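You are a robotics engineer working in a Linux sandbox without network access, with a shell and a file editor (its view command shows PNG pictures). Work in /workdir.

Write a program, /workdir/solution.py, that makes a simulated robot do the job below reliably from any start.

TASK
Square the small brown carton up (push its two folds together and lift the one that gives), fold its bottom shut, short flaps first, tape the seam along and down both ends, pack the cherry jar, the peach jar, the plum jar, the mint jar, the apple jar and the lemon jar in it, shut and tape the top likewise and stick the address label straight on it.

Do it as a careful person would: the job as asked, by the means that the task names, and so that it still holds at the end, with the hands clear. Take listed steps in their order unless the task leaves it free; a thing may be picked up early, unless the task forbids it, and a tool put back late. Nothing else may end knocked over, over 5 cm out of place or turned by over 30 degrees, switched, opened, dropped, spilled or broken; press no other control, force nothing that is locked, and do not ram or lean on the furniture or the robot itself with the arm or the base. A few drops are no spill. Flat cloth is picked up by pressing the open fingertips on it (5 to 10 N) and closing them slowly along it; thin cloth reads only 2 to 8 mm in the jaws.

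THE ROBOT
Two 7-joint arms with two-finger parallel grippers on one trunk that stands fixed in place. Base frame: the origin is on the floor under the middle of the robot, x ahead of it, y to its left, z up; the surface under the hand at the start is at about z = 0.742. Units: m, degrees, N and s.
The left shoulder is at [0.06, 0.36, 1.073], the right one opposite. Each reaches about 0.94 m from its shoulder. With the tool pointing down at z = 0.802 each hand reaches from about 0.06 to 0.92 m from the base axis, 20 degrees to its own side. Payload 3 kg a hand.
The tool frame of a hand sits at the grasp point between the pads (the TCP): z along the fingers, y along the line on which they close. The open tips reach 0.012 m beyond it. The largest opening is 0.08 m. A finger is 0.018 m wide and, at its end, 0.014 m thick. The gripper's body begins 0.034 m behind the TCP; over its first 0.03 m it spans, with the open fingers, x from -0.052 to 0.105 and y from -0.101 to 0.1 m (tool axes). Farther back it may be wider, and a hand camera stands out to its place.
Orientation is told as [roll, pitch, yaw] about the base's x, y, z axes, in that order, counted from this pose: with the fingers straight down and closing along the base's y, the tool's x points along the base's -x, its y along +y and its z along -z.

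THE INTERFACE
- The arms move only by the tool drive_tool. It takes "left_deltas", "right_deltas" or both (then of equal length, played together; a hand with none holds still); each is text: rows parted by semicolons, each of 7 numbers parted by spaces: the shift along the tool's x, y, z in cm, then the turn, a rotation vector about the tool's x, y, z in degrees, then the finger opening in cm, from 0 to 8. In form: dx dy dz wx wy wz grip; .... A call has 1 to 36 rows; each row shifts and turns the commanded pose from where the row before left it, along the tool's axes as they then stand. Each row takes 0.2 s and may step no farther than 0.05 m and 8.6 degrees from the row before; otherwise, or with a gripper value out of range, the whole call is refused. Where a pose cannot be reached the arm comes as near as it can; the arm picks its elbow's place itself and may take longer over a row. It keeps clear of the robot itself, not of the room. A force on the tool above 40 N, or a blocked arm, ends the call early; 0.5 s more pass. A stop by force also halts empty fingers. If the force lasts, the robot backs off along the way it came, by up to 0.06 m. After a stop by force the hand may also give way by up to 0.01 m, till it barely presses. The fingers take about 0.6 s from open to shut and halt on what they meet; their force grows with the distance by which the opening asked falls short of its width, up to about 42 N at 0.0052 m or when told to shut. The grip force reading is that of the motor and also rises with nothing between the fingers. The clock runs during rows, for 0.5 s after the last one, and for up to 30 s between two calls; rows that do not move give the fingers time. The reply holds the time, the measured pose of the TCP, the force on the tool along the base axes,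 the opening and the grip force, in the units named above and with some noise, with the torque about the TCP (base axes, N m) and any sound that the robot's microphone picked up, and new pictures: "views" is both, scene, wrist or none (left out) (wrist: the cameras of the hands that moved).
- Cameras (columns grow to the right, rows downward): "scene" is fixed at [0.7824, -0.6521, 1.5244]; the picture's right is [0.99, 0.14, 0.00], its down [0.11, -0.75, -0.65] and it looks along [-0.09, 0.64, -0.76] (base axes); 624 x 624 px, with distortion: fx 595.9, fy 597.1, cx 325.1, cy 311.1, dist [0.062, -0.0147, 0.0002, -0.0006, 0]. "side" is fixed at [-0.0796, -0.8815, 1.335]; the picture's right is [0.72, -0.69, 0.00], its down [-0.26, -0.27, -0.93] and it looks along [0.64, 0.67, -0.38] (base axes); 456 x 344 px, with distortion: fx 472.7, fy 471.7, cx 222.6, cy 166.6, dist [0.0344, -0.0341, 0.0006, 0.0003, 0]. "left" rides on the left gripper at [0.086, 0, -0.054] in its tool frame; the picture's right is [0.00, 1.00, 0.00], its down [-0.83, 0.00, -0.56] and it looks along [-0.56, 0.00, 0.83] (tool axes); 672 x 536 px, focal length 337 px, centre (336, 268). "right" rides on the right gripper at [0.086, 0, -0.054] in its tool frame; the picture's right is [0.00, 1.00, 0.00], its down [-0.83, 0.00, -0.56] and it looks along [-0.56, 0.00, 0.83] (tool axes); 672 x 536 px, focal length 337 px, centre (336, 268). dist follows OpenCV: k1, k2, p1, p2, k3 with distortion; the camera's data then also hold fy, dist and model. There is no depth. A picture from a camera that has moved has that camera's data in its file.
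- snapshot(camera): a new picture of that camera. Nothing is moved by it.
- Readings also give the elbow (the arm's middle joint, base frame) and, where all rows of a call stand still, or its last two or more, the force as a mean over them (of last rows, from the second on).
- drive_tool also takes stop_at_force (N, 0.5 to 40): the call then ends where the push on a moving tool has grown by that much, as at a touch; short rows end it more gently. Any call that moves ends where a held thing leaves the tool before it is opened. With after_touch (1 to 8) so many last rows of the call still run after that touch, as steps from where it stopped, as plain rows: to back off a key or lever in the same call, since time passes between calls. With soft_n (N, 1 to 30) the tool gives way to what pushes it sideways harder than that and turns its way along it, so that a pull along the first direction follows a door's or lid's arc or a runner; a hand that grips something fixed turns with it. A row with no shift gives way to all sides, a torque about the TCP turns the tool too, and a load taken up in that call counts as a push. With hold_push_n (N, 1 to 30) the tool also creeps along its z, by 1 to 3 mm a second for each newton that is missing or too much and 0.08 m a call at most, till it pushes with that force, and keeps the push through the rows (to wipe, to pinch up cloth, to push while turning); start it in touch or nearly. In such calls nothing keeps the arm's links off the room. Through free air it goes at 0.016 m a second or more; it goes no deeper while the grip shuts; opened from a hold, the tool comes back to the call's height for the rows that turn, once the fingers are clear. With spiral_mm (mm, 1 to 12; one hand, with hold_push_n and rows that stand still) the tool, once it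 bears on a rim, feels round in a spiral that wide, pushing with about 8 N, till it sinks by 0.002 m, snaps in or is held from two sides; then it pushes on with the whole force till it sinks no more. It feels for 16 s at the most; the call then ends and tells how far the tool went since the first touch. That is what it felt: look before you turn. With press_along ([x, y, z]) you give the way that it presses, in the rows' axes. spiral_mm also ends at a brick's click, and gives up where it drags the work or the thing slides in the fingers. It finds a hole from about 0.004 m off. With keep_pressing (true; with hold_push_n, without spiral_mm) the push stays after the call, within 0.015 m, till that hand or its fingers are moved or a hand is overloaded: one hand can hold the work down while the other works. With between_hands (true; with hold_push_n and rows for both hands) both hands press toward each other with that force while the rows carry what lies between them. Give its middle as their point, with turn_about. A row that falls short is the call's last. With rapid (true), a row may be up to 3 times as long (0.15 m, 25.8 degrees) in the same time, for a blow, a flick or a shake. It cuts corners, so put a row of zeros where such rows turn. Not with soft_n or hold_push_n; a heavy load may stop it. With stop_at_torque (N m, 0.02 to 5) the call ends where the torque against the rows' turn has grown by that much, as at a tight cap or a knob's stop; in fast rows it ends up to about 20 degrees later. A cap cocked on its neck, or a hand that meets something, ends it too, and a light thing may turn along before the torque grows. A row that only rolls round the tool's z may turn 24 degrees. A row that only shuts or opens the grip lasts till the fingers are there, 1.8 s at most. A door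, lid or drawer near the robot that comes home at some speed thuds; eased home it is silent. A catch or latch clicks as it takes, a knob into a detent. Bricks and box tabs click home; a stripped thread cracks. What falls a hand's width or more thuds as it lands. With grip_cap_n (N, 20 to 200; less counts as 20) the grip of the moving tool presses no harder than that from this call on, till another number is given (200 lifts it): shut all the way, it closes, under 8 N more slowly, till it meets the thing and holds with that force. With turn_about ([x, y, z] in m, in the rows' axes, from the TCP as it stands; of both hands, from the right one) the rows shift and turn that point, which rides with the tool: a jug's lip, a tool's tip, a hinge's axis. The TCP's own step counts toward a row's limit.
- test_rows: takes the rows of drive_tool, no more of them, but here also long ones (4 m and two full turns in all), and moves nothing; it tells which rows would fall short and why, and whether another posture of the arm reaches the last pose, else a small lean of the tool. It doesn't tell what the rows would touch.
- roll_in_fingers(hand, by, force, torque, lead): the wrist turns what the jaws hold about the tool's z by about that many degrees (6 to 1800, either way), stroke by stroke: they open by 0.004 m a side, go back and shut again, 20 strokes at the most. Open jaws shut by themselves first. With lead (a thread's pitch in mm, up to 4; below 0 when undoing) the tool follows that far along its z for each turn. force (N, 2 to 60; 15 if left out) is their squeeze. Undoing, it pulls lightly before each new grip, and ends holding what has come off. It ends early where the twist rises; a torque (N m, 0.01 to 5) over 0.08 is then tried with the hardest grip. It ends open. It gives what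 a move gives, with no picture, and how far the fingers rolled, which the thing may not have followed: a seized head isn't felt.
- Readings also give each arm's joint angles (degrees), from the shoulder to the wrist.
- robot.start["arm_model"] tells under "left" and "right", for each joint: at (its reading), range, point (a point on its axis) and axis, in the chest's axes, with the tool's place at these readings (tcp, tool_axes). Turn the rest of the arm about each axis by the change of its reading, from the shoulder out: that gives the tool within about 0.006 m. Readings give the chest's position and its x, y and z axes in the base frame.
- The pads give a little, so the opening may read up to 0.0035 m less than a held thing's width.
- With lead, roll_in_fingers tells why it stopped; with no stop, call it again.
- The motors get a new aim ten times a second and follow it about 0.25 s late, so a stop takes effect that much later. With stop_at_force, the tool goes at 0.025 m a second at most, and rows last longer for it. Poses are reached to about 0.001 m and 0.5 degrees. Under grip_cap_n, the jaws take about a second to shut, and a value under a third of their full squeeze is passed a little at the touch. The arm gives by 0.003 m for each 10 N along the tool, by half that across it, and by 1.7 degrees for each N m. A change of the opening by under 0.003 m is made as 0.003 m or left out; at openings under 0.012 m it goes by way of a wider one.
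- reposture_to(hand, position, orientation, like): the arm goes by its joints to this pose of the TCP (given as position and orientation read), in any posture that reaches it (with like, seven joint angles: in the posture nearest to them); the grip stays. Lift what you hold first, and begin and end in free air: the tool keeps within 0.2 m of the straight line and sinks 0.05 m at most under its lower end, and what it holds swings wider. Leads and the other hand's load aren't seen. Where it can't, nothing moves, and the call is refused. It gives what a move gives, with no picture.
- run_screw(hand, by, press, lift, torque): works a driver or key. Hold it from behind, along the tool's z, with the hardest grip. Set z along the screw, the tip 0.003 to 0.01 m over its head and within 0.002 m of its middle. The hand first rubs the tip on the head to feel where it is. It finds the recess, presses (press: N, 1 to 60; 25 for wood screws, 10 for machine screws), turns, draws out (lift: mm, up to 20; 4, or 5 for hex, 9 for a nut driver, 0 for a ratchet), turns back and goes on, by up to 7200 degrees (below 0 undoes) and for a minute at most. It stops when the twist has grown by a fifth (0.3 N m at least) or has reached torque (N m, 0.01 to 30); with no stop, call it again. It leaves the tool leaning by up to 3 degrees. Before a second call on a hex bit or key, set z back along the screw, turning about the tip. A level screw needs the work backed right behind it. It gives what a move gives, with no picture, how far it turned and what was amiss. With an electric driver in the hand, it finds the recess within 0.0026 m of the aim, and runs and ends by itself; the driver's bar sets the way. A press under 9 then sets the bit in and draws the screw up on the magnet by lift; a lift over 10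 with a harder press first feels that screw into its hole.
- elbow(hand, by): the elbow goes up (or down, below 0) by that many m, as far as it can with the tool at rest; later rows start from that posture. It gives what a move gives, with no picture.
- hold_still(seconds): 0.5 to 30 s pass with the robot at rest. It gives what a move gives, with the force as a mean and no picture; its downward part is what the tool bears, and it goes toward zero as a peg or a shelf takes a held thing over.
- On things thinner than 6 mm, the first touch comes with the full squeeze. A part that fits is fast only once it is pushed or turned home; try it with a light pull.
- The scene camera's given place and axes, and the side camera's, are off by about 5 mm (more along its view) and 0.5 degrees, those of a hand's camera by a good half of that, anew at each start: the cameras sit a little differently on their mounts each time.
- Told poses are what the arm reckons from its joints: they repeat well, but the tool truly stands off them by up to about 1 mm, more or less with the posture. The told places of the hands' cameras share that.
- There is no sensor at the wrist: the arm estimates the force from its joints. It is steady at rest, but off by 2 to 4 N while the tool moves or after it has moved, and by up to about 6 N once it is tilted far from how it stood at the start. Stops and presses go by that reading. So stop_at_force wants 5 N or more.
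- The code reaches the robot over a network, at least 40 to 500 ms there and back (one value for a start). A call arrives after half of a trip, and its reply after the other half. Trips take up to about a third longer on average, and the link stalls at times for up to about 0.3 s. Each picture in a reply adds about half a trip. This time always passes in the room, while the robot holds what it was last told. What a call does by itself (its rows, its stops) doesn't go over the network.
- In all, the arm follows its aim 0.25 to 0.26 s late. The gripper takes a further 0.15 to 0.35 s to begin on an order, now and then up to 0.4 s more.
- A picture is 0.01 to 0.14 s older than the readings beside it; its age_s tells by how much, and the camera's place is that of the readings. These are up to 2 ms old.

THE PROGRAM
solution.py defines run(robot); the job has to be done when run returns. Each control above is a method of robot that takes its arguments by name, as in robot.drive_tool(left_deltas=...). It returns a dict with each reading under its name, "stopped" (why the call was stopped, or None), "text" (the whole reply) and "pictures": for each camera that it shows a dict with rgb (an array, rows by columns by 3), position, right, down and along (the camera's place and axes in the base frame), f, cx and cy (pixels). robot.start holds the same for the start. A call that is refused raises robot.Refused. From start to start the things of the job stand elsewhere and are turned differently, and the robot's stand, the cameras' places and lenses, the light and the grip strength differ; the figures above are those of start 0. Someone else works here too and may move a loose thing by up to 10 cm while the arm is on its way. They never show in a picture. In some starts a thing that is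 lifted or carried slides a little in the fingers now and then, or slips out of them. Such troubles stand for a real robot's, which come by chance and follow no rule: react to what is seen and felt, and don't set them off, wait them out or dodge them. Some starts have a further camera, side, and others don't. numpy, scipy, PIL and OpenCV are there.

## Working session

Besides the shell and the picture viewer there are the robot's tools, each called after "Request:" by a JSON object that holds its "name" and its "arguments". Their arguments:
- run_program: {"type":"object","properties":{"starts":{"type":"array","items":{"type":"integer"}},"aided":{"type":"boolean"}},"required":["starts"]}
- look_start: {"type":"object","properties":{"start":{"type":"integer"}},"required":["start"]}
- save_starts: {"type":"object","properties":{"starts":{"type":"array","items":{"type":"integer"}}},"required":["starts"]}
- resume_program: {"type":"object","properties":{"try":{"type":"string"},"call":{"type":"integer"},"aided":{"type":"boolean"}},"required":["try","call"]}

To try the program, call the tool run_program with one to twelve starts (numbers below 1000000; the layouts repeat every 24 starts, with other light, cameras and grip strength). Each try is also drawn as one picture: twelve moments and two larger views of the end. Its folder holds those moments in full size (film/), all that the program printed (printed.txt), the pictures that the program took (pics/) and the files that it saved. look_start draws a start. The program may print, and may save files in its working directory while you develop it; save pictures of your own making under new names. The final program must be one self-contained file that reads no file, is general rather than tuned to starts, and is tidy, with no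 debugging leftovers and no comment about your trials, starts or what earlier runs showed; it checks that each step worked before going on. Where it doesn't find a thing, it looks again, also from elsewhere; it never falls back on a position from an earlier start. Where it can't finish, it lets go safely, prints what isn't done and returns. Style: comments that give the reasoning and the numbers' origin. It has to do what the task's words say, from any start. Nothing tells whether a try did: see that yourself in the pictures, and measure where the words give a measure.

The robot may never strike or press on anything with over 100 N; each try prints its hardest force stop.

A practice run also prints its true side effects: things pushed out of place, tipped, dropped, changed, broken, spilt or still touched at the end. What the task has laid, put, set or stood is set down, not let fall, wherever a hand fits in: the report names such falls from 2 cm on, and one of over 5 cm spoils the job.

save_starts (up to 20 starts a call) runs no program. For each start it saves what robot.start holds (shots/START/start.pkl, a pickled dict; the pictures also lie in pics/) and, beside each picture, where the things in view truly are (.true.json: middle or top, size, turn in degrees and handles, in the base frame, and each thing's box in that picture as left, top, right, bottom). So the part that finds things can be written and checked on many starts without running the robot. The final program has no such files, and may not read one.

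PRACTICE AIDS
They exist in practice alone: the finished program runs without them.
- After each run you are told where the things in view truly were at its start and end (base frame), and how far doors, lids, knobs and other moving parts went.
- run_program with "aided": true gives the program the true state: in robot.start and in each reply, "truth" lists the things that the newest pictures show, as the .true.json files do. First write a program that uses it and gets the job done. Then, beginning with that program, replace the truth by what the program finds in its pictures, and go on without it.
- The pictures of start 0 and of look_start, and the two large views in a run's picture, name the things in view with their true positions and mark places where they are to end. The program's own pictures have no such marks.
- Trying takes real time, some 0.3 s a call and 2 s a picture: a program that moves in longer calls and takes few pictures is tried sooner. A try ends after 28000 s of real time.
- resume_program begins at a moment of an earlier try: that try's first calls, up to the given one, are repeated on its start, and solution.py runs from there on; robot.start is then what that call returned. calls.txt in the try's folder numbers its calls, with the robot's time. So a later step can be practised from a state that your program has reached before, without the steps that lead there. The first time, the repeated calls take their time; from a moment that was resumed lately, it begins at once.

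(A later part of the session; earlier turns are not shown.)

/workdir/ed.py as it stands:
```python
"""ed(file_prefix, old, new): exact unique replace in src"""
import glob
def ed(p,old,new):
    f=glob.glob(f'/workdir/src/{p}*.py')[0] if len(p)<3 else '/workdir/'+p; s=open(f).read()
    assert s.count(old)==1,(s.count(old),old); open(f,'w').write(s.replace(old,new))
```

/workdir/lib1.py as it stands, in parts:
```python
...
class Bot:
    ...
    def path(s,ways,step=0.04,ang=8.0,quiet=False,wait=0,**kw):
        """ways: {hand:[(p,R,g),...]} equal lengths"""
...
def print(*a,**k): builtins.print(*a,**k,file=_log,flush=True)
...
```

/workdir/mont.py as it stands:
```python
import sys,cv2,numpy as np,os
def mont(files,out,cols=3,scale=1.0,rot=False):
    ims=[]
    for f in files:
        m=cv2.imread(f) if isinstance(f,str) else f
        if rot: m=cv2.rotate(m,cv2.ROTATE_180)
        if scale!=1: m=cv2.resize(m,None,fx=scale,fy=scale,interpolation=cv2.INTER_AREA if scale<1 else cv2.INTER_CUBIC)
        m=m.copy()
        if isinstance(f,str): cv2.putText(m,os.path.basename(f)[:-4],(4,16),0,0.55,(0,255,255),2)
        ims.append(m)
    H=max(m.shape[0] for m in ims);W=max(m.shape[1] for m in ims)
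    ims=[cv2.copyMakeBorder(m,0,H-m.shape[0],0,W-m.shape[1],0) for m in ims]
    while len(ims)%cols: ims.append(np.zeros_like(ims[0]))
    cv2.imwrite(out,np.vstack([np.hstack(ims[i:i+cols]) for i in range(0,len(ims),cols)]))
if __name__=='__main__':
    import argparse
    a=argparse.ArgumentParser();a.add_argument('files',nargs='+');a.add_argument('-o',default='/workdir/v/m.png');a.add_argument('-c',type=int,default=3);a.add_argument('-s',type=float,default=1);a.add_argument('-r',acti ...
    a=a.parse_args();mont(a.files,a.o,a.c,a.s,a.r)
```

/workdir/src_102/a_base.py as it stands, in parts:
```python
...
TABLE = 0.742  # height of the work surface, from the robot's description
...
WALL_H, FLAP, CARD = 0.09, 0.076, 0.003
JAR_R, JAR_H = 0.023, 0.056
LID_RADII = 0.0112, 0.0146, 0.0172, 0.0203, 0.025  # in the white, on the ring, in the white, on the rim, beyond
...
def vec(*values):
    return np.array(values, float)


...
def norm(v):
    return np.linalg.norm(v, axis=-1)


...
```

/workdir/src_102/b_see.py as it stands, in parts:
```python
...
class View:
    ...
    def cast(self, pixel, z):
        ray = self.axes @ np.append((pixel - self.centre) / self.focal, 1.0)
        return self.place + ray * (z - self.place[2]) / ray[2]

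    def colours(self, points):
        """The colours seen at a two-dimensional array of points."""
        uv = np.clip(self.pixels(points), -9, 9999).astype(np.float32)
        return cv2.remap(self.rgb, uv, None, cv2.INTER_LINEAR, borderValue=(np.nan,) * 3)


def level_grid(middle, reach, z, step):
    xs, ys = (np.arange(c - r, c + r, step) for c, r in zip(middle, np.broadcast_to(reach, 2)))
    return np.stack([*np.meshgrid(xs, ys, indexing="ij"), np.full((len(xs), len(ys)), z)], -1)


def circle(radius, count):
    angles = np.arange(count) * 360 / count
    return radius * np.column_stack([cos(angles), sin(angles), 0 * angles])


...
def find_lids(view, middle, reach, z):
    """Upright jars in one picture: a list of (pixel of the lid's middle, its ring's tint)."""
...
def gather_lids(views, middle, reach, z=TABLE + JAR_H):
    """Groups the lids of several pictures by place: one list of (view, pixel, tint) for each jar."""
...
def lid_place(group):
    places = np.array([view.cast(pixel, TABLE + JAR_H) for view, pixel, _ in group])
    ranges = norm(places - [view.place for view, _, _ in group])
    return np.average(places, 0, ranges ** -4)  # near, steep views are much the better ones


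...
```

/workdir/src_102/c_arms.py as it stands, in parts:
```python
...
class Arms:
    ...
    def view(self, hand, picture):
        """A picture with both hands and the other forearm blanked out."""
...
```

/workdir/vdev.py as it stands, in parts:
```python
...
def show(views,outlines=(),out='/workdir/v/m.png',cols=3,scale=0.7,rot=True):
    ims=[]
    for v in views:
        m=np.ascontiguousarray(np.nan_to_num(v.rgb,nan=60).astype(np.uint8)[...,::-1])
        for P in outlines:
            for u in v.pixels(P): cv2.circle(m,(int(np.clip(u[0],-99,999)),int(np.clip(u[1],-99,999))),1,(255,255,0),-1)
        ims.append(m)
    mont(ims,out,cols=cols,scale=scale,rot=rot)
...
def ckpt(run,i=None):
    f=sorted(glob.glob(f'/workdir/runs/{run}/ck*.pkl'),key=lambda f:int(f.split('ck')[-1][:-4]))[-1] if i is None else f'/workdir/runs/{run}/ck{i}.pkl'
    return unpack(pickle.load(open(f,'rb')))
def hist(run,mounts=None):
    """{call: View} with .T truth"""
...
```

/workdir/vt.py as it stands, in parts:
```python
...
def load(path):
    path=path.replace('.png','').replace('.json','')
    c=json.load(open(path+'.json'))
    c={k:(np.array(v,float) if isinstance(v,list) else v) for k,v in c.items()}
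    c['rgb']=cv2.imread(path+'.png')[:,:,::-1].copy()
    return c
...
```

```bash
cd /workdir; ./L -s 103 "TROUBLE|CRASH|END"; echo; tail -22 runs/103_start164/log.txt | cut -c1-330; echo; tail -22 runs/103_start166/log.txt | cut -c1-330
```

```text
# 103_start156
== END OK t 1012
# 103_start164
== TROUBLE it found no way there; nothing moved ['stick_label:1861', 'take_label:1816', 'repose:679', 'call:1953', 'call:67', '_answer:53']
# 103_start165
== END OK t 1078
# 103_start166
== TROUBLE the apple jar cannot be picked up ['square_up:1319', 'clear_the_table:1150', 'carry:1160', 'set_aside:1290', 'take_jar:1265']
# 103_start167
== END OK t 995
# 103_start168
== END OK t 1196
# 103_start169
== END OK t 936
# 103_start170
== END OK t 951
# 103_start171
== END OK t 1032
# 103_start172
== END OK t 1032
# 103_start173
== END OK t 992
# 103_start174
== END OK t 979

470 flank:995 RP |r 0.661,-0.105,0.995 lag -0.3,0.7,0.0 F 2,2,0 g79.8/0 q22,22,1,100,-0,58,-87 
471 flank:995 RP |l 0.563,0.156,0.994 lag -0.2,-0.5,-0.2 F -1,-2,0 g50.1/0 q8,4,14,125,-1,50,-47 
472 side_views:1092  |l 0.568,0.147,0.984 lag 0.4,-0.3,-0.2 F -1,-2,0 g80.1/0 q9,6,14,124,-2,50,-45 |r 0.658,-0.097,0.985 lag -0.0,-0.1,0.3 F 2,4,1 g79.8/0 q22,23,2,100,-1,57,-86 
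  LOC find_box:1081 top_outline 0.6133 0.0267 20.6 [87.7 85.3 -0.5] share 0.96
      TRUTH box 0.6130 0.0265 0.7890 psi 20.6 age 0 ctn [0.641, -0.045, 0.789] y-159.0 t90 babo 90 lewa 89 riwa 89 bawa 91 leto 90 rito 90 frto 90 bato 90
476 taped:1653 RP |r 0.486,-0.032,0.945 lag -0.2,0.4,0.0 F 2,-0,2 g79.8/0 q16,8,20,130,11,40,6 
477 taped:1654 RP |l 0.741,0.085,0.945 lag -0.3,-0.2,0.2 F -3,-2,0 g80.1/0 q0,40,26,86,-11,51,-133 
480 flank:995 RP |l 0.564,0.158,0.995 lag 0.3,0.6,0.3 F -0,-1,-0 g80.1/0 q7,5,15,125,-1,51,-47 
481 flank:995 RP |r 0.663,-0.104,0.995 lag 0.5,0.0,0.4 F 0,2,2 g79.8/0 q22,22,2,99,-1,58,-87 
  TAPE [31. 28. 30. 31. 32. 32. 31. 30. 28. 27. 28.]
  TAPE [32. 31. 31. 31.]
  TAPE [40. 40. 39. 38.]
    TRUTH box 0.6130 0.0265 0.7890 psi 20.6 age 0 ctn [0.641, -0.045, 0.789] y-159.0 t90 lebo 90 frbo 90 babo 90 lewa 89 riwa 89 bawa 91 leto 90 rito 90 frto 90 bato 90
    cherr 0.622,0.000,0.773 peach 0.604,0.051,0.773 plum  0.642,0.091,0.777 mint  0.666,0.030,0.777 apple 0.587,-0.037,0.777 lemon 0.562,0.024,0.777 addre 0.757,-0.335,0.817 y-90.0 t0 red t 0.690,0.427,0.771 y-4.0 t0
== STEP 11 stick the label on (call 482, t 882)
483 withdraw:987  |l 0.564,0.158,0.994 lag 0.1,0.4,-0.2 F -2,-2,-1 g80.1/0 q7,5,15,125,-1,51,-47 
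484 withdraw:989 RP |l 0.520,0.368,1.070 lag 0.0,0.2,-0.2 F -2,-1,-0 g80.1/0 q-1,-15,0,135,0,59,-1 
485 take_label:1807 RP |r 0.688,-0.336,0.987 lag 0.4,-0.3,0.0 F 2,4,1 g79.8/0 q3,18,-1,107,1,55,1 
  LOC take_label:1808 label_outline 0.7567 -0.3359 0.3 [] share 0.97
== TROUBLE it found no way there; nothing moved ['stick_label:1861', 'take_label:1816', 'repose:679', 'call:1953', 'call:67', '_answer:53']
    TRUTH box 0.6130 0.0265 0.7890 psi 20.6 age 2 ctn [0.641, -0.045, 0.789] y-159.0 t90 frbo 90 lewa 89 riwa 89 bawa 91 leto 90 rito 90 frto 90 bato 90
    cherr 0.622,0.000,0.773 peach 0.604,0.051,0.773 plum  0.642,0.091,0.777 mint  0.666,0.030,0.777 apple 0.587,-0.037,0.777 lemon 0.562,0.024,0.777 addre 0.757,-0.335,0.817 y-90.0 t0 red t 0.690,0.427,0.771 y-4.0 t0

98 swing_to:1241  |r 0.773,-0.209,0.932 lag -0.1,-0.3,-0.1 F 1,0,-1 g63.6/0 q16,39,-4,82,-1,57,69 
99 take_jar:1254  |r 0.773,-0.209,0.938 lag -0.0,-0.1,0.3 F 0,-2,1 g63.6/0 q16,39,-4,82,-1,58,69 
  JARS
101 take_jar:1247  |r 0.773,-0.209,0.938 lag -0.0,-0.1,0.1 F 0,-2,1 g63.6/0 q16,39,-4,82,-1,58,69 
102 swing_to:1241  |r 0.772,-0.209,0.931 lag -0.4,-0.3,-0.6 F -1,-1,0 g63.6/0 q16,39,-4,82,-1,57,69 
103 take_jar:1254  |r 0.772,-0.209,1.019 lag -0.3,-0.2,0.7 F -0,-1,0 g63.6/0 q16,35,-5,77,-1,67,68 
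  JARS
105 take_jar:1247  |r 0.772,-0.209,1.018 lag -0.2,-0.2,0.3 F -0,-1,0 g63.6/0 q16,35,-5,77,-1,67,68 
106 swing_to:1241  |r 0.773,-0.209,0.931 lag 0.1,-0.0,-0.6 F 0,-0,0 g63.6/0 q16,39,-4,82,-1,57,69 
107 take_jar:1254  |r 0.772,-0.209,1.048 lag -0.3,-0.2,-0.3 F 0,0,1 g63.6/0 q16,34,-5,74,-1,71,68 
  JARS
109 take_jar:1247  |r 0.772,-0.209,1.048 lag -0.2,-0.1,-0.4 F 0,0,1 g63.6/0 q16,34,-5,74,-1,70,68 
110 swing_to:1241  |r 0.772,-0.209,0.931 lag -0.2,-0.0,-1.1 F 0,-1,1 g63.6/0 q15,39,-3,82,-2,57,69 
111 take_jar:1254  |r 0.772,-0.209,1.047 lag -0.6,-0.0,-0.9 F 1,-1,-1 g63.6/0 q15,34,-3,74,-2,70,69 
  JARS
113 take_jar:1247  |r 0.772,-0.209,1.047 lag -0.5,-0.1,-1.1 F 1,-2,-1 g63.6/0 q15,34,-3,74,-2,70,69 
114 swing_to:1241  |r 0.773,-0.209,0.931 lag -0.0,-0.1,-1.2 F 0,0,-0 g63.6/0 q15,39,-3,82,-2,57,69 
115 take_jar:1254  |r 0.773,-0.209,1.047 lag 0.1,-0.5,-1.0 F 1,-0,1 g63.6/0 q15,34,-3,74,-2,70,68 
  JARS
== TROUBLE the apple jar cannot be picked up ['square_up:1319', 'clear_the_table:1150', 'carry:1160', 'set_aside:1290', 'take_jar:1265']
    TRUTH box 0.7160 0.0210 0.7480 psi 88.9 age 34 ctn [0.717, 0.096, 0.744] y-91.0 t0 ribo -0 babo 0 riwa 2 bawa 178 rito -0 bato 0
    cherr 0.591,0.303,0.770 peach 0.592,0.374,0.770 plum  0.591,0.484,0.770 mint  0.665,-0.329,0.770 apple 0.591,-0.286,0.770 lemon 0.633,-0.226,0.770 addre 0.841,-0.287,0.817 y-96.0 t0 red t 0.667,0.414,0.771 y-12.0 t0
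```

```bash
cd /workdir; grep -n -E "^(6[0-9]|7[0-9]|8[0-9]|9[0-7]) |JARS|room|LOC" runs/103_start166/log.txt | cut -c1-250 | head -70
```

```text
4:  LOC survey:1005 lying_outline 0.7166 0.0199 -1.3 [] share 0.48
9:  LOC read_room:1026 lying_outline 0.7158 0.0216 -1.0 [] share 0.60
11:  LOC read_room:1027 gun_outline 0.6652 0.4152 -12.6 [0.018] share 0.72
12:  LOC read_room:1028 label_outline 0.8394 -0.2859 -6.1 [] share 0.97
13:  LOC read_room:1029 leaflet_outline 0.8589 0.0385 -4.2 [] share 0.81
16:    room 0.546 -0.42607593025320956 0.5879240697467913 work [ 0.614  0.02  20.   ] mounts [ 0.0008 -0.0004 -0.      0.0475  0.1103 -0.0099] [ 0.001  -0.0003  0.0004 -0.0606  0.1243  0.0936] jars che [0.6062 0.252 ] pea [0.6804 0.2429] plu [0.7638 
23:  JARS che 0.1,0.1 pea 0.5,1.1
37:  JARS pea 0.4,1.2
53:  JARS app -1.0,0.8
64:60 withdraw:987  |r 0.591,-0.286,0.980 lag -0.3,-0.3,0.3 F 1,-2,-1 g63.6/0 q3,4,5,128,-0,48,-0 
65:61 withdraw:989 RP |r 0.521,-0.359,1.069 lag 0.6,0.7,-0.8 F 0,-2,0 g63.6/0 q-1,-15,1,135,0,60,-0 
66:62 take_jar:1247  |l 0.520,0.368,1.070 lag 0.3,0.3,0.0 F 0,-0,1 g63.6/0 q0,-15,-1,135,-0,60,-1 
67:63 swing_to:1241  |l 0.764,0.250,0.933 lag -0.2,0.1,0.7 F 0,0,-0 g63.6/0 q6,37,3,86,-2,58,2 
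68:64 take_jar:1254  |l 0.764,0.250,0.858 lag -0.2,0.3,0.2 F -2,1,-1 g63.6/0 q6,43,3,87,-3,50,1 
69:  JARS plu 0.2,0.6
70:66 lift_jar:1271  |l 0.763,0.250,0.790 lag -0.7,0.6,-0.1 F -1,-0,-0 g63.6/0 q7,50,3,85,-3,45,2 
71:67 lift_jar:1272  |l 0.763,0.250,0.790 lag -0.7,0.4,0.0 F -0,-0,-0 g45.9/33 q7,50,3,85,-3,45,2 
72:68 lift_jar:1274  |l 0.764,0.250,0.810 lag -0.6,0.5,-0.3 F 0,-1,-2 g45.9/33 q6,48,3,86,-3,46,1 
73:69 set_down:1303  |l 0.763,0.250,0.879 lag -0.7,0.3,-0.8 F -0,0,-2 g45.9/33 q6,41,3,87,-3,52,1 
74:70 swing_to:1241  |l 0.590,0.484,0.880 lag -0.8,-0.0,-0.4 F -0,-0,-2 g45.9/33 q0,17,-13,128,7,36,40 
75:71 set_down:1306  |l 0.590,0.484,0.799 lag -0.9,-0.2,-0.5 F 0,-1,-1 g45.9/33 q-2,28,-11,127,11,26,37 
76:72 set_down:1307  |l 0.590,0.484,0.790 lag -0.6,0.1,-0.1 F -0,-0,-0 g45.9/33 q-2,29,-10,127,11,25,37 
77:73 set_down:1308  |l 0.590,0.484,0.790 lag -0.7,0.1,-0.1 F -1,-1,0 g63.9/0 q-2,29,-10,127,11,25,37 
78:74 set_down:1309  |l 0.590,0.484,0.790 lag -0.7,0.1,-0.1 F -0,-1,0 g63.9/0 q-2,29,-10,127,11,25,37 
79:75 set_aside:1292  |l 0.590,0.484,0.932 lag -1.1,-0.2,-0.1 F -1,-2,-1 g63.9/0 q2,11,-15,128,4,42,42 
80:76 look_at_lying:1066  |l 0.590,0.484,0.932 lag -1.0,0.1,0.0 F -1,-2,-1 g63.9/0 q2,11,-15,128,4,42,42 |r 0.519,-0.360,1.070 lag -0.5,0.4,-0.3 F 0,-2,1 g63.6/0 q-1,-15,1,135,0,60,-0 
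81:77 look_at_lying:1070 RP |r 0.713,-0.149,0.983 lag -0.1,-0.5,0.8 F -1,-1,-2 g63.6/0 q3,27,14,96,10,53,10 
82:78 look_at_lying:1070 RP |l 0.719,0.171,0.982 lag 0.2,-0.2,0.1 F -1,-1,-2 g63.9/0 q14,29,2,92,-1,60,-74 
83:79 look_at_lying:1071  |l 0.719,0.172,0.982 lag 0.3,-0.1,0.1 F -1,-1,-1 g79.8/0 q14,29,2,92,-1,60,-74 |r 0.712,-0.148,0.982 lag -0.5,0.1,0.2 F -0,-1,-0 g79.5/0 q3,27,14,96,10,53,11 
84:  JARS lem 1.9,1.0 app 82.8,59.5
85:  LOC find_lying:1054 lying_outline 0.7155 0.0212 -0.8 [2.6] share 0.68
87:83 withdraw:987  |l 0.719,0.172,0.982 lag 0.3,-0.1,0.1 F -1,-1,-2 g79.8/0 q14,29,2,92,-1,60,-74 
88:84 withdraw:989 RP |l 0.519,0.368,1.070 lag -0.5,0.3,-0.1 F -1,-0,-2 g79.8/0 q-1,-15,0,135,0,60,-1 
89:85 take_jar:1247  |r 0.713,-0.148,0.982 lag -0.1,-0.0,-0.2 F -0,-1,-1 g63.6/0 q3,27,14,96,10,53,10 
90:86 swing_to:1241  |r 0.674,-0.226,0.932 lag 0.2,0.1,0.0 F -0,1,1 g63.6/0 q3,23,10,109,-5,48,3 
91:87 take_jar:1254  |r 0.674,-0.226,0.858 lag 0.0,0.4,-0.1 F 1,-1,-0 g63.6/0 q4,30,8,110,-6,40,4 
92:  JARS lem -0.6,0.1
93:89 take_jar:1247  |r 0.674,-0.227,0.932 lag -0.2,-0.5,0.2 F 0,-1,1 g63.6/0 q4,23,9,109,-5,48,3 
94:90 swing_to:1241  |r 0.674,-0.227,0.932 lag -0.1,-0.3,-0.1 F -1,-1,0 g63.6/0 q4,23,9,109,-5,48,3 
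95:91 take_jar:1254  |r 0.674,-0.227,0.938 lag -0.1,-0.3,-0.2 F 1,-2,-0 g63.6/0 q4,22,9,109,-5,49,3 
96:  JARS lem -0.8,0.1 min -0.9,0.2 app 181.7,77.0
97:93 take_jar:1247  |r 0.674,-0.227,0.938 lag -0.1,-0.2,-0.2 F 1,-2,0 g63.6/0 q4,22,9,109,-5,49,3 
98:94 swing_to:1241  |r 0.773,-0.209,0.932 lag -0.1,-0.2,-0.1 F -1,-2,0 g63.6/0 q16,39,-4,82,-1,57,69 
99:95 take_jar:1254  |r 0.773,-0.209,0.858 lag 0.2,-0.0,-0.5 F -0,-1,-0 g63.6/0 q16,46,-4,83,-1,50,69 
100:  JARS
101:97 take_jar:1247  |r 0.772,-0.209,0.931 lag -0.4,-0.1,-0.6 F 2,-1,-1 g63.6/0 q16,39,-4,82,-1,57,69 
104:  JARS
108:  JARS
112:  JARS
116:  JARS
120:  JARS
```

```bash
cd /workdir; cat vdev.py; ls runs/103_start166/pics | head -50
```

```text
"""offline access to saved pictures as View objects"""
import sys,glob,json,pickle,cv2,numpy as np
def build(parts=None):
    return ''.join(open(f).read() for f in sorted(glob.glob('/workdir/src/*.py')))
exec(build())
np.set_printoptions(precision=4,suppress=True,linewidth=200)
def finger_hulls(p,R,g):
    F=np.array([(x,y,z) for x in(-.013,.013) for y,z in((-.004,.016),(.018,.016),(.03,-.02),(.03,-.05),(-.004,-.05))])
    return [p+((F+[0,g/2,0])*[1,s,1])@R.T for s in(1,-1)]
def loadv(path,g=0.08,mount=np.zeros(6)):
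    c=json.load(open(path+'.json')); c['rgb']=cv2.imread(path+'.png')[:,:,::-1].copy()
    A=np.column_stack([c['right'],c['down'],c['along']]); C=np.column_stack([(0,1,0),(-.827,0,-.563),(-.563,0,.827)]); R=A@np.linalg.inv(C); p=np.array(c['position'])-R@(0.086,0,-0.054)
    return View(path.split('_')[-1],c,finger_hulls(p,R,g),mount)
def survey(s):
    d=glob.glob(f'/workdir/runs/051_start{s}')[0]
    return [loadv(f[:-4]) for f in sorted(glob.glob(d+'/pics/*t.png'))],pickle.load(open(d+'/truth.pkl','rb'))
NAMES='cherry peach plum mint apple lemon'.split()
from mont import mont
def show(views,outlines=(),out='/workdir/v/m.png',cols=3,scale=0.7,rot=True):
    ims=[]
    for v in views:
        m=np.ascontiguousarray(np.nan_to_num(v.rgb,nan=60).astype(np.uint8)[...,::-1])
        for P in outlines:
            for u in v.pixels(P): cv2.circle(m,(int(np.clip(u[0],-99,999)),int(np.clip(u[1],-99,999))),1,(255,255,0),-1)
        ims.append(m)
    mont(ims,out,cols=cols,scale=scale,rot=rot)
def unpack(o):
    if isinstance(o,tuple) and o and isinstance(o[0],str): return {"F":Frame,"P":Pose}[o[0]](*o[1:])
    if isinstance(o,dict): return {k:unpack(v) for k,v in o.items()}
    return o
def ckpt(run,i=None):
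    f=sorted(glob.glob(f'/workdir/runs/{run}/ck*.pkl'),key=lambda f:int(f.split('ck')[-1][:-4]))[-1] if i is None else f'/workdir/runs/{run}/ck{i}.pkl'
    return unpack(pickle.load(open(f,'rb')))
def hist(run,mounts=None):
    """{call: View} with .T truth"""
    H=pickle.load(open(f'/workdir/runs/{run}/hist.pkl','rb')); files=[f for f in sorted(glob.glob(f'/workdir/runs/{run}/pics/*t.png')) if not f.split('/')[-1].startswith('000')][-len(H):]
    mounts=mounts or ckpt(run)['arms']['mounts']; out={}
    for (n,cam,rep,T),f in zip(H,files):
        assert f.endswith(cam+'.png')
        c=json.load(open(f[:-4]+'.json')); c['rgb']=cv2.imread(f)[:,:,::-1].copy()
        class R: start=rep
        A=Arms(R); A.mounts=mounts; v=out[n]=A.view(cam,c); v.T=T; v.file=f; v.arms=A
    return out
000_left.json
000_left.png
000_right.json
000_right.png
000_scene.json
000_scene.png
000_side.json
000_side.png
004_left.json
004_left.png
005_right.json
005_right.png
008_left.json
008_left.png
009_right.json
009_right.png
011_left.json
011_left.png
012_right.json
012_right.png
013_scene.json
013_scene.png
014_scene.json
014_scene.png
021_left.json
021_left.png
039_left.json
039_left.png
060_right.json
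060_right.png
080_left.json
080_left.png
099_left.json
099_left.png
100_right.json
100_right.png
101_scene.json
101_scene.png
108_right.json
108_right.png
112_right.json
112_right.png
117_right.json
117_right.png
122_right.json
122_right.png
126_right.json
126_right.png
131_right.json
131_right.png
```

```bash
cd /workdir; cat > v/x.py <<'EOF'
from vdev import *
H=hist('103_start166'); print(list(H))
outs=[]
for n in (80,81,92):
    v=H[n]
    for px,t in find_lids(v,(0.7,-0.1),(0.3,0.45),TABLE+JAR_H):
        print(n,v.hand,px,v.cast(px,TABLE+JAR_H),t)
show([H[81],H[92]],[vec(0.674,-0.226,TABLE+JAR_H)+circle(JAR_R,30),vec(0.773,-0.209,TABLE+JAR_H)+circle(JAR_R,30)],cols=2,scale=1.0,rot=False)
EOF
python3 - < v/x.py
```

```text
[4, 5, 7, 8, 10, 11, 19, 33, 49, 65, 80, 81, 88, 92, 96, 100, 104, 108, 112, 116]
80 left [278.5607 461.1496] [ 0.6349 -0.2249  0.798 ] [0.0176 0.0251 0.1466]
80 left [306.6555 461.5903] [ 0.6738 -0.2268  0.798 ] [0.7036 0.5444 0.8239]
92 right [348.9291 139.8746] [ 0.6321 -0.2258  0.798 ] [0.0128 0.0217 0.3796]
92 right [159.1385 156.6949] [ 0.6642 -0.3288  0.798 ] [0.3732 0.174  0.4612]
92 right [326.8987 325.7881] [ 0.7728 -0.2093  0.798 ] [0.06   0.0995 0.1307]
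```

View /workdir/v/m.png

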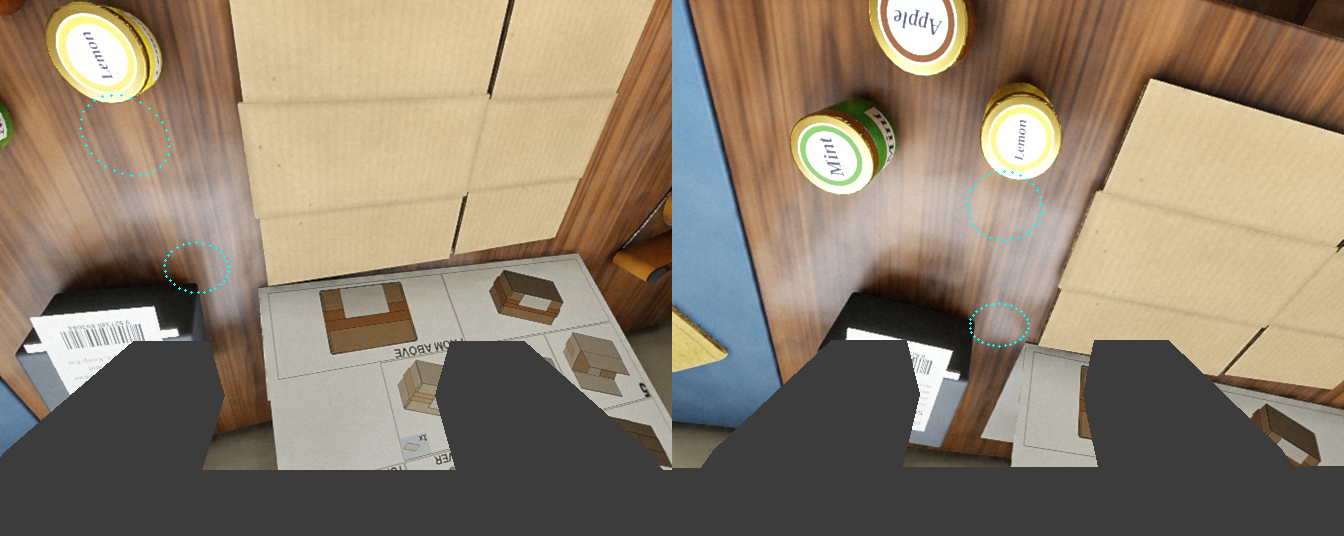

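```bash
cd /workdir; nproc; cat > v/lidstat.py <<'EOF'
from vdev import *
import inspect,os
def feats(view, middle, reach, z):
    step = 0.0015
    grid = level_grid(middle, reach, z, step)
    blue = view.colours(grid)[..., 2]
    def shifted(offset):
        shift = np.float32([[1, 0, -offset[1] / step], [0, 1, -offset[0] / step]])
        return cv2.warpAffine(blue, shift, blue.shape[::-1], borderValue=np.nan)
    score = 0
    for way in circle(1.0, 16):
        inner, ring, outer, rim, beyond = (shifted(way * r) for r in LID_RADII)
        score = score + np.tanh(((inner + outer) / 2 - ring) / 8) + 0.6 * np.tanh((outer - rim) / 25)
        score = score + 0.6 * np.tanh((inner - beyond) / 25)
    score = np.nan_to_num(score / 16); out=[]
    while score.max() > 0.8 and len(out) < 30:
        i, j = np.unravel_index(score.argmax(), score.shape); s=score.max()
        score[max(i - 20, 0):i + 21, max(j - 20, 0):j + 21] = 0
        near = level_grid(grid[i, j, :2], 0.0024, z, 0.0002).reshape(-1, 3)
        rgb = np.array([view.colours(near[:, None] + circle(r, 24)) for r in LID_RADII])
        inner, ring, outer, rim, beyond = rgb[..., 2]
        depth = (inner + outer) / 2 - ring
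        k = np.nan_to_num((np.sqrt(np.maximum(depth, 0)) + 0.3 * np.sqrt(np.maximum(outer - rim, 0))).mean(1)).argmax()
        out.append(dict(s=s,p=near[k],rgb=rgb[:,k],cam=view.place,bright=np.nanpercentile(view.rgb[::4,::4],95,(0,1))))
    return out
runs=[os.path.basename(os.path.dirname(f)) for f in sorted(glob.glob('runs/*/hist.pkl')) if f[5:8] in('102','103','101','100','099','097','096','095','094','093')]
part=int(sys.argv[1]); D=[]
for r in runs[part::2]:
    try: H=hist(r)
    except Exception as e: print(r,repr(e)[:50]); continue
    log=open(f'runs/{r}/log.txt').read().split('\n')
    want=set(); last=0
    for l in log:
        if l[:1].isdigit(): last=int(l.split()[0])
        if l.startswith('  JARS'): want|={last+1,last+2}
    for n,v in H.items():
        if n not in want and n>11: continue
        jars={k:np.array(t['centre']) for k,t in v.T.items() if k.endswith('jar')}
        for f in feats(v,(0.74,0.05),(0.25,0.6),TABLE+JAR_H):
            k=min(jars,key=lambda k:norm(jars[k][:2]-f['p'][:2])); f.update(run=r,n=n,name=k[:-4],d=norm(jars[k][:2]-f['p'][:2])); D.append(f)
pickle.dump(D,open(f'v/lids{part}.pkl','wb')); print(len(runs),len(D))
EOF
(python3 - 0 < v/lidstat.py > /tmp/m1.txt 2>&1 & python3 - 1 < v/lidstat.py > /tmp/m2.txt 2>&1; wait); tail -n 5 /tmp/m1.txt /tmp/m2.txt
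```

```text
Shell command timed out.
Tool interaction exceeded 880.0 seconds.
```

```bash

```

```text
(no output)
```

```bash
cd /workdir; nproc; pgrep -af python | head; ls -la v/lids*.pkl 2>/dev/null; cat /tmp/m1.txt /tmp/m2.txt | tail -5; ls runs/*/hist.pkl | cut -c6-8 | uniq -c | tail -12; free -g
```

```text
2
      1 091
      1 092
      1 093
      1 094
      1 095
      1 096
      1 097
      3 099
      1 100
      1 101
     12 102
     12 103
               total        used        free      shared  buff/cache   available
Mem:               3           0           3           0           0           3
Swap:              0           0           0
```

```bash
cd /workdir; ls v/lidstat.py && sed -i "s/in('102','103','101','100','099','097','096','095','094','093')/in('102','103')/; s/^    log=open/    print(r,len(H),flush=True)\n    log=open/" v/lidstat.py; export OMP_NUM_THREADS=1 OPENBLAS_NUM_THREADS=1; (timeout 500 python3 - 0 < v/lidstat.py > /tmp/m1.txt 2>&1 &) ; (timeout 500 python3 - 1 < v/lidstat.py > /tmp/m2.txt 2>&1 &) ; sleep 60; cat /tmp/m1.txt /tmp/m2.txt; free -m
```

```text
v/lidstat.py
102_start147 63
102_start153 64
102_start156 11
102_start158 61
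102_start160 61
102_start162 62
103_start156 71
103_start165 62
103_start167 61
103_start169 61
103_start171 64
102_start151 68
102_start155 66
102_start157 61
102_start159 62
102_start161 61
102_start163 63
103_start164 58
103_start166 20
103_start168 71
103_start170 60
103_start172 63
               total        used        free      shared  buff/cache   available
Mem:            3984        3898          86          13          48          86
Swap:              0           0           0
```

```bash
cd /workdir; for p in $(pgrep -f "python3 - [01]"); do kill $p; done; sed -i "s/p=near\[k\],rgb=rgb\[:,k\]/p=near[k].copy(),rgb=rgb[:,k].copy()/; s/^    try: H=hist(r)/    H=None\n    try: H=hist(r)/" v/lidstat.py; export OMP_NUM_THREADS=1 OPENBLAS_NUM_THREADS=1; timeout 400 python3 - 0 < v/lidstat.py > /tmp/m1.txt 2>&1 ; timeout 150 python3 - 1 < v/lidstat.py > /tmp/m2.txt 2>&1; tail -n1 /tmp/m1.txt /tmp/m2.txt
```

```text
==> /tmp/m1.txt <==
24 1566

==> /tmp/m2.txt <==
24 1728
```

```bash
cd /workdir; cat > v/x.py <<'EOF'
import pickle,numpy as np,warnings
warnings.filterwarnings('ignore')
D=sum((pickle.load(open(f'v/lids{i}.pkl','rb')) for i in(0,1)),[])
def judge(f):
    rgb=f['rgb']; inner,ring,outer,rim,beyond=rgb[...,2]; depth=(inner+outer)/2-ring; white=np.percentile(rgb[0],70,0)
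    ringed=(np.minimum(inner,outer)-ring>-2).mean()>.55 and np.percentile(depth,20)>2 and depth.mean()>5
    spot=(inner-beyond>20).mean()>.85 and np.percentile(outer,15)>.6*white[2]
    r=np.median(rgb[3],0)
    f.update(ok=(spot or ringed) and white.min()>max(70,.68*white.max()),ringed=ringed,spot=spot,white=white,gold=(r[1]-r[2])/r[0],rim=r,rng=np.linalg.norm(f['cam']-f['p']),depth=depth.mean(),
      lo=np.percentile(outer,15)/white[2], ib=np.percentile(inner-beyond,20)/white[2], rel=white.min()/f['bright'].min(), ro=np.median(outer-rim)/white[2])
for f in D: judge(f)
ok=[f for f in D if f['ok']]
T=[f for f in ok if f['d']<0.012]; F=[f for f in ok if f['d']>=0.012]
print(len(D),len(ok),len(T),len(F),'missed',sum(f['d']<0.006 and not f['ok'] for f in D))
fmt=lambda f:'%s %3d %-6s d%.3f p%.3f,%.3f s%.2f r%d s%d w%s gold%.2f rng%.2f dep%.0f lo%.2f ib%.2f rel%.2f ro%.2f'%(f['run'][-3:],f['n'],f['name'],f['d'],*f['p'][:2],f['s'],f['ringed'],f['spot'],f['white'].round().astype(int),f['gold'],f['rng'],f['depth'],f['lo'],f['ib'],f['rel'],f['ro'])
for f in F: print(fmt(f))
for k in('s','gold','rng','depth','lo','ib','rel','ro'):
    print(k,np.percentile([f[k] for f in T],[0,.5,2,10,50,90,100]).round(2),'| spot only',np.percentile([f[k] for f in T if not f['ringed']],[0,2,10,50,90,100]).round(2))
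print(sum(not f['ringed'] for f in T))
EOF
timeout 100 python3 - < v/x.py | cut -c1-190 | tail -70
```

```text
3294 864 845 19 missed 2
153  66 apple  d0.084 p0.615,-0.220 s0.88 r1 s0 w[105  93  81] gold0.36 rng0.54 dep8 lo0.22 ib0.10 rel0.50 ro0.00
162  35 cherry d0.060 p0.664,0.365 s0.86 r1 s0 w[160 142 118] gold0.30 rng0.18 dep31 lo0.04 ib0.05 rel0.93 ro-0.03
162  94 mint   d0.078 p0.776,-0.038 s1.36 r1 s0 w[139 139 121] gold0.75 rng0.46 dep27 lo0.10 ib0.34 rel0.64 ro0.00
162 109 mint   d0.317 p0.868,0.188 s0.90 r1 s0 w[148 138 122] gold0.13 rng0.33 dep14 lo0.22 ib-0.01 rel0.64 ro0.02
156  11 apple  d0.059 p0.847,-0.158 s1.07 r1 s0 w[156 147 147] gold-0.07 rng0.37 dep15 lo0.03 ib0.11 rel0.87 ro0.02
169  10 plum   d0.147 p0.883,0.481 s1.13 r1 s0 w[109 111 111] gold0.33 rng0.37 dep17 lo0.08 ib0.22 rel0.72 ro-0.01
173 106 plum   d0.158 p0.818,0.185 s0.92 r0 s1 w[181 165 161] gold0.09 rng0.30 dep1 lo0.69 ib0.15 rel0.95 ro0.07
159   5 lemon  d0.076 p0.796,-0.147 s1.01 r0 s1 w[140 153 160] gold0.20 rng0.37 dep4 lo0.65 ib0.15 rel0.76 ro0.04
159  99 cherry d0.334 p0.884,0.076 s1.00 r1 s0 w[101 103  88] gold0.27 rng0.44 dep12 lo0.21 ib-0.02 rel0.47 ro-0.01
161 337 mint   d0.080 p0.685,-0.251 s0.94 r1 s0 w[158 139 134] gold0.13 rng0.17 dep7 lo0.58 ib0.02 rel0.64 ro0.02
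163  10 cherry d0.159 p0.518,0.174 s0.90 r1 s0 w[85 83 83] gold-0.00 rng0.39 dep14 lo0.14 ib-0.00 rel0.50 ro0.03
164 320 mint   d0.052 p0.643,-0.323 s1.16 r0 s1 w[181 162 156] gold0.07 rng0.13 dep5 lo0.68 ib0.18 rel0.64 ro0.04
166  80 lemon  d0.041 p0.674,-0.227 s0.96 r1 s0 w[199 198 190] gold0.78 rng0.54 dep36 lo0.11 ib0.10 rel1.00 ro-0.02
166  92 lemon  d0.141 p0.773,-0.209 s1.04 r0 s1 w[169 155 151] gold0.07 rng0.27 dep2 lo0.67 ib0.19 rel0.76 ro0.09
170 342 lemon  d0.044 p0.760,-0.219 s0.86 r1 s0 w[147 136 115] gold0.17 rng0.12 dep11 lo0.16 ib-0.03 rel0.48 ro0.06
174   4 plum   d0.039 p0.806,0.381 s0.81 r1 s0 w[119 106  91] gold0.21 rng0.37 dep17 lo0.04 ib-0.13 rel0.60 ro-0.00
174  19 peach  d0.050 p0.758,0.388 s1.11 r1 s0 w[150 131 108] gold0.24 rng0.24 dep27 lo0.06 ib0.60 rel0.68 ro-0.01
174  46 plum   d0.013 p0.833,0.385 s1.26 r1 s0 w[214 214 197] gold0.32 rng0.23 dep27 lo0.04 ib0.17 rel1.20 ro0.02
174 106 lemon  d0.056 p0.589,-0.178 s0.94 r1 s0 w[139 132 114] gold0.22 rng0.56 dep23 lo0.20 ib0.11 rel0.80 ro-0.01
s [0.92 1.   1.12 1.28 1.76 2.19 2.2 ] | spot only [0.92 0.97 1.14 1.46 1.91 2.02]
gold [-0.03  0.    0.    0.04  0.33  0.45  0.52] | spot only [-0.01  0.02  0.13  0.17  0.31  0.34]
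rng [0.11 0.12 0.13 0.14 0.32 0.38 0.59] | spot only [0.27 0.33 0.51 0.53 0.56 0.59]
depth [  4.46   7.01  19.12  43.45  93.2  135.56 202.16] | spot only [ 4.46  4.61  5.06  8.52 34.09 36.96]
lo [0.06 0.45 0.61 0.71 0.8  0.91 1.  ] | spot only [0.61 0.61 0.63 0.73 0.86 0.89]
ib [nan nan nan nan nan nan nan] | spot only [0.26 0.26 0.31 0.65 0.69 0.78]
rel [0.9  0.92 0.98 1.08 1.31 1.52 2.04] | spot only [1.23 1.23 1.24 1.39 1.47 1.61]
ro [-0.28 -0.21 -0.16 -0.08  0.26  0.61  0.84] | spot only [0.   0.03 0.14 0.26 0.36 0.59]
13
```

```bash
cd /workdir; python3 - <<'EOF'
from ed import ed
ed('b','''    lids = []
    while score.max() > 0.8''','''    lids, brightest = [], np.nanpercentile(view.rgb[::4, ::4], 95, (0, 1)).min()
    while score.max() > 0.8''')
ed('b','''        ringed = (np.minimum(inner, outer) - ring > -2)[k].mean() > 0.55 and np.percentile(depth[k], 20) > 2
        # Glare or blur wipes out a yellow ring. What is left is a white spot of the lid's size.
        spot = (inner - beyond > 20)[k].mean() > 0.85 and np.percentile(outer[k], 15) > 0.6 * white[2]
        if (spot or ringed and depth[k].mean() > 5) and white.min() > max(70, 0.68 * white.max()):
''','''        whole = np.percentile(outer[k], 15) > 0.4 * white[2]  # unlike the white of a jar's label
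        ringed = (np.minimum(inner, outer) - ring > -2)[k].mean() > 0.55 and np.percentile(depth[k], 20) > 2
        # Glare or blur wipes out a yellow ring. What is left is a white spot, sharper and brighter than a gleam.
        spot = (inner - beyond > 0.22 * white[2])[k].mean() > 0.8
        if whole and (spot or ringed and depth[k].mean() > 5) and white.min() > max(0.75 * brightest, 0.68 * white.max()):
''')
ed('d','''        self.gun = self.label = self.leaflet = None
''','''        self.former = {}    # their old places, till a second look bears out that they were moved
        self.gun = self.label = self.leaflet = None
''')
ed('d','''                seen[known[0]] = place
''','''                seen[known[0]] = place
                self.former.pop(known[0], None)
''')
ed('d','''                seen[name] = lid_place(group)
''','''                seen[name] = lid_place(group)
                self.former.setdefault(name, self.jars[name])
''')
ed('f','''                if not seen or hover > 0.15 or norm(room.jars[name] - lid) > 0.008:
                    hover = 0.06 if seen else min(hover + 0.08, 0.25)  # from higher up it sees more
                    continue
''','''                if not seen:  # from higher up it sees more
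                    room.jars[name], hover = room.former.pop(name, lid), min(hover + 0.08, 0.25)
                    continue
                if hover > 0.15 or norm(room.jars[name] - lid) > 0.008:
                    hover = 0.06
                    continue
''')
EOF
awk 'length>120' src/*.py
cat > v/lidchk.py <<'EOF'
from vdev import *
import os
part=int(sys.argv[1]); runs=[os.path.basename(os.path.dirname(f)) for f in sorted(glob.glob('runs/10[23]*/hist.pkl'))][part::2]
nt=0
for r in runs:
    H=None; H=hist(r)
    log=open(f'runs/{r}/log.txt').read().split('\n'); want=set(); last=0; inpack=None
    for l in log:
        if l[:1].isdigit(): last=int(l.split()[0])
        if l.startswith('  JARS'): want|={last+1,last+2}
        if l.startswith('== STEP 9'): inpack=last
    views=[H[n] for n in H if n<=11]; T=views[-1].T
    cnt={}
    for n,v in H.items():
        if n not in want and n>11: continue
        jars={k:np.array(t['centre']) for k,t in v.T.items() if k.endswith('jar')}
        for px,t in find_lids(v,(0.74,0.05),(0.25,0.6),TABLE+JAR_H):
            p=v.cast(px,TABLE+JAR_H); k=min(jars,key=lambda k:norm(jars[k][:2]-p[:2]))
            if norm(jars[k][:2]-p[:2])>0.012: print('  false',r,n,k,p)
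            else:
                nt+=1
                if n<=11: cnt[k[:3]]=cnt.get(k[:3],0)+1
    out=''
    if inpack:
        ns=[n for n in H if inpack<n<=inpack+3]; box=ckpt(r,9)['job']['box']
        out=[len(find_lids(H[n],box.origin[:2],0.13,TABLE+1.5*CARD+JAR_H)) for n in ns],len(gather_lids([H[n] for n in ns],box.origin[:2],0.13,TABLE+1.5*CARD+JAR_H))
    print(r,sorted(cnt.values()),out,flush=True)
print('true',nt)
EOF
export OMP_NUM_THREADS=1 OPENBLAS_NUM_THREADS=1; timeout 250 python3 - 0 < v/lidchk.py; timeout 250 python3 - 1 < v/lidchk.py
```

```text
        if whole and (spot or ringed and depth[k].mean() > 5) and white.min() > max(0.75 * brightest, 0.68 * white.max()):
102_start147 [2, 2, 3, 3, 3, 3] ([6, 5], 6)
102_start153 [2, 3, 3, 3, 3, 3] ([5, 5], 6)
102_start156 [2, 2, 2, 3, 3, 3] 
102_start158 [2, 2, 2, 3, 3, 3] ([5, 5], 6)
102_start160 [2, 2, 2, 3, 3, 3] ([5, 5], 6)
  false 102_start162 5 mint jar [ 0.845  -0.1375  0.798 ]
  false 102_start162 8 mint jar [ 0.8558 -0.1375  0.798 ]
102_start162 [2, 2, 3, 3, 3, 3] ([5, 5], 6)
103_start156 [2, 2, 2, 3, 3, 3] ([5, 6], 6)
103_start165 [3, 3, 3, 3, 3, 3] ([6, 5], 6)
103_start167 [2, 3, 3, 3, 3, 3] ([5, 6], 6)
103_start169 [2, 3, 3, 3, 3, 3] ([6, 5], 6)
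103_start171 [2, 2, 3, 3, 3, 3] ([5, 5], 6)
103_start173 [3, 3, 3, 3, 3, 3] ([4, 5], 6)
true 404
102_start151 [2, 3, 3, 3, 3, 3] ([5, 6], 6)
102_start155 [2, 2, 3, 3, 3, 3] ([5, 5], 6)
102_start157 [2, 2, 3, 3, 3, 3] ([5, 6], 6)
  false 102_start159 383 lemon jar [ 0.6128 -0.3496  0.798 ]
102_start159 [3, 3, 3, 3, 3, 3] ([5, 6], 6)
102_start161 [3, 3, 3, 3, 3, 3] ([5, 5], 6)
  false 102_start163 336 plum jar [0.806  0.1664 0.798 ]
102_start163 [2, 3, 3, 3, 3, 3] ([5, 6], 6)
103_start164 [3, 3, 3, 3, 3, 3] ([5, 5], 6)
103_start166 [2, 3, 3, 3, 3, 3] 
103_start168 [2, 3, 3, 3, 3, 3] ([5, 5], 6)
103_start170 [2, 2, 3, 3, 3, 3] ([6, 5], 6)
103_start172 [2, 3, 3, 3, 3, 3] ([5, 5], 6)
103_start174 [3, 3, 3, 3, 3, 3] ([5, 5], 6)
true 446
```

```bash
cd /workdir; python3 - <<'EOF'
from ed import ed
ed('b','''        whole = np.percentile(outer[k], 15) > 0.4 * white[2]  # unlike the white of a jar's label
''','''        band = np.percentile(outer[k], 15) / white[2]  # it is white all round, unlike a jar's label
''')
ed('b','''        spot = (inner - beyond > 0.22 * white[2])[k].mean() > 0.8
        if whole and (spot or ringed and depth[k].mean() > 5) and white.min() > max(0.75 * brightest, 0.68 * white.max()):
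''','''        spot = (inner - beyond > 0.21 * white[2])[k].mean() > 0.85 and band > 0.6
        bright = white.min() > max(0.78 * brightest, 0.68 * white.max())
        if bright and (spot or ringed and depth[k].mean() > 5 and band > 0.4):
''')
EOF
awk 'length>120' src/*.py
export OMP_NUM_THREADS=1 OPENBLAS_NUM_THREADS=1; (timeout 250 python3 - 0 < v/lidchk.py; timeout 250 python3 - 1 < v/lidchk.py) | grep -E "false|true|\[1|, 5\)$|, 4\)$"
```

```text
true 402
true 440
```

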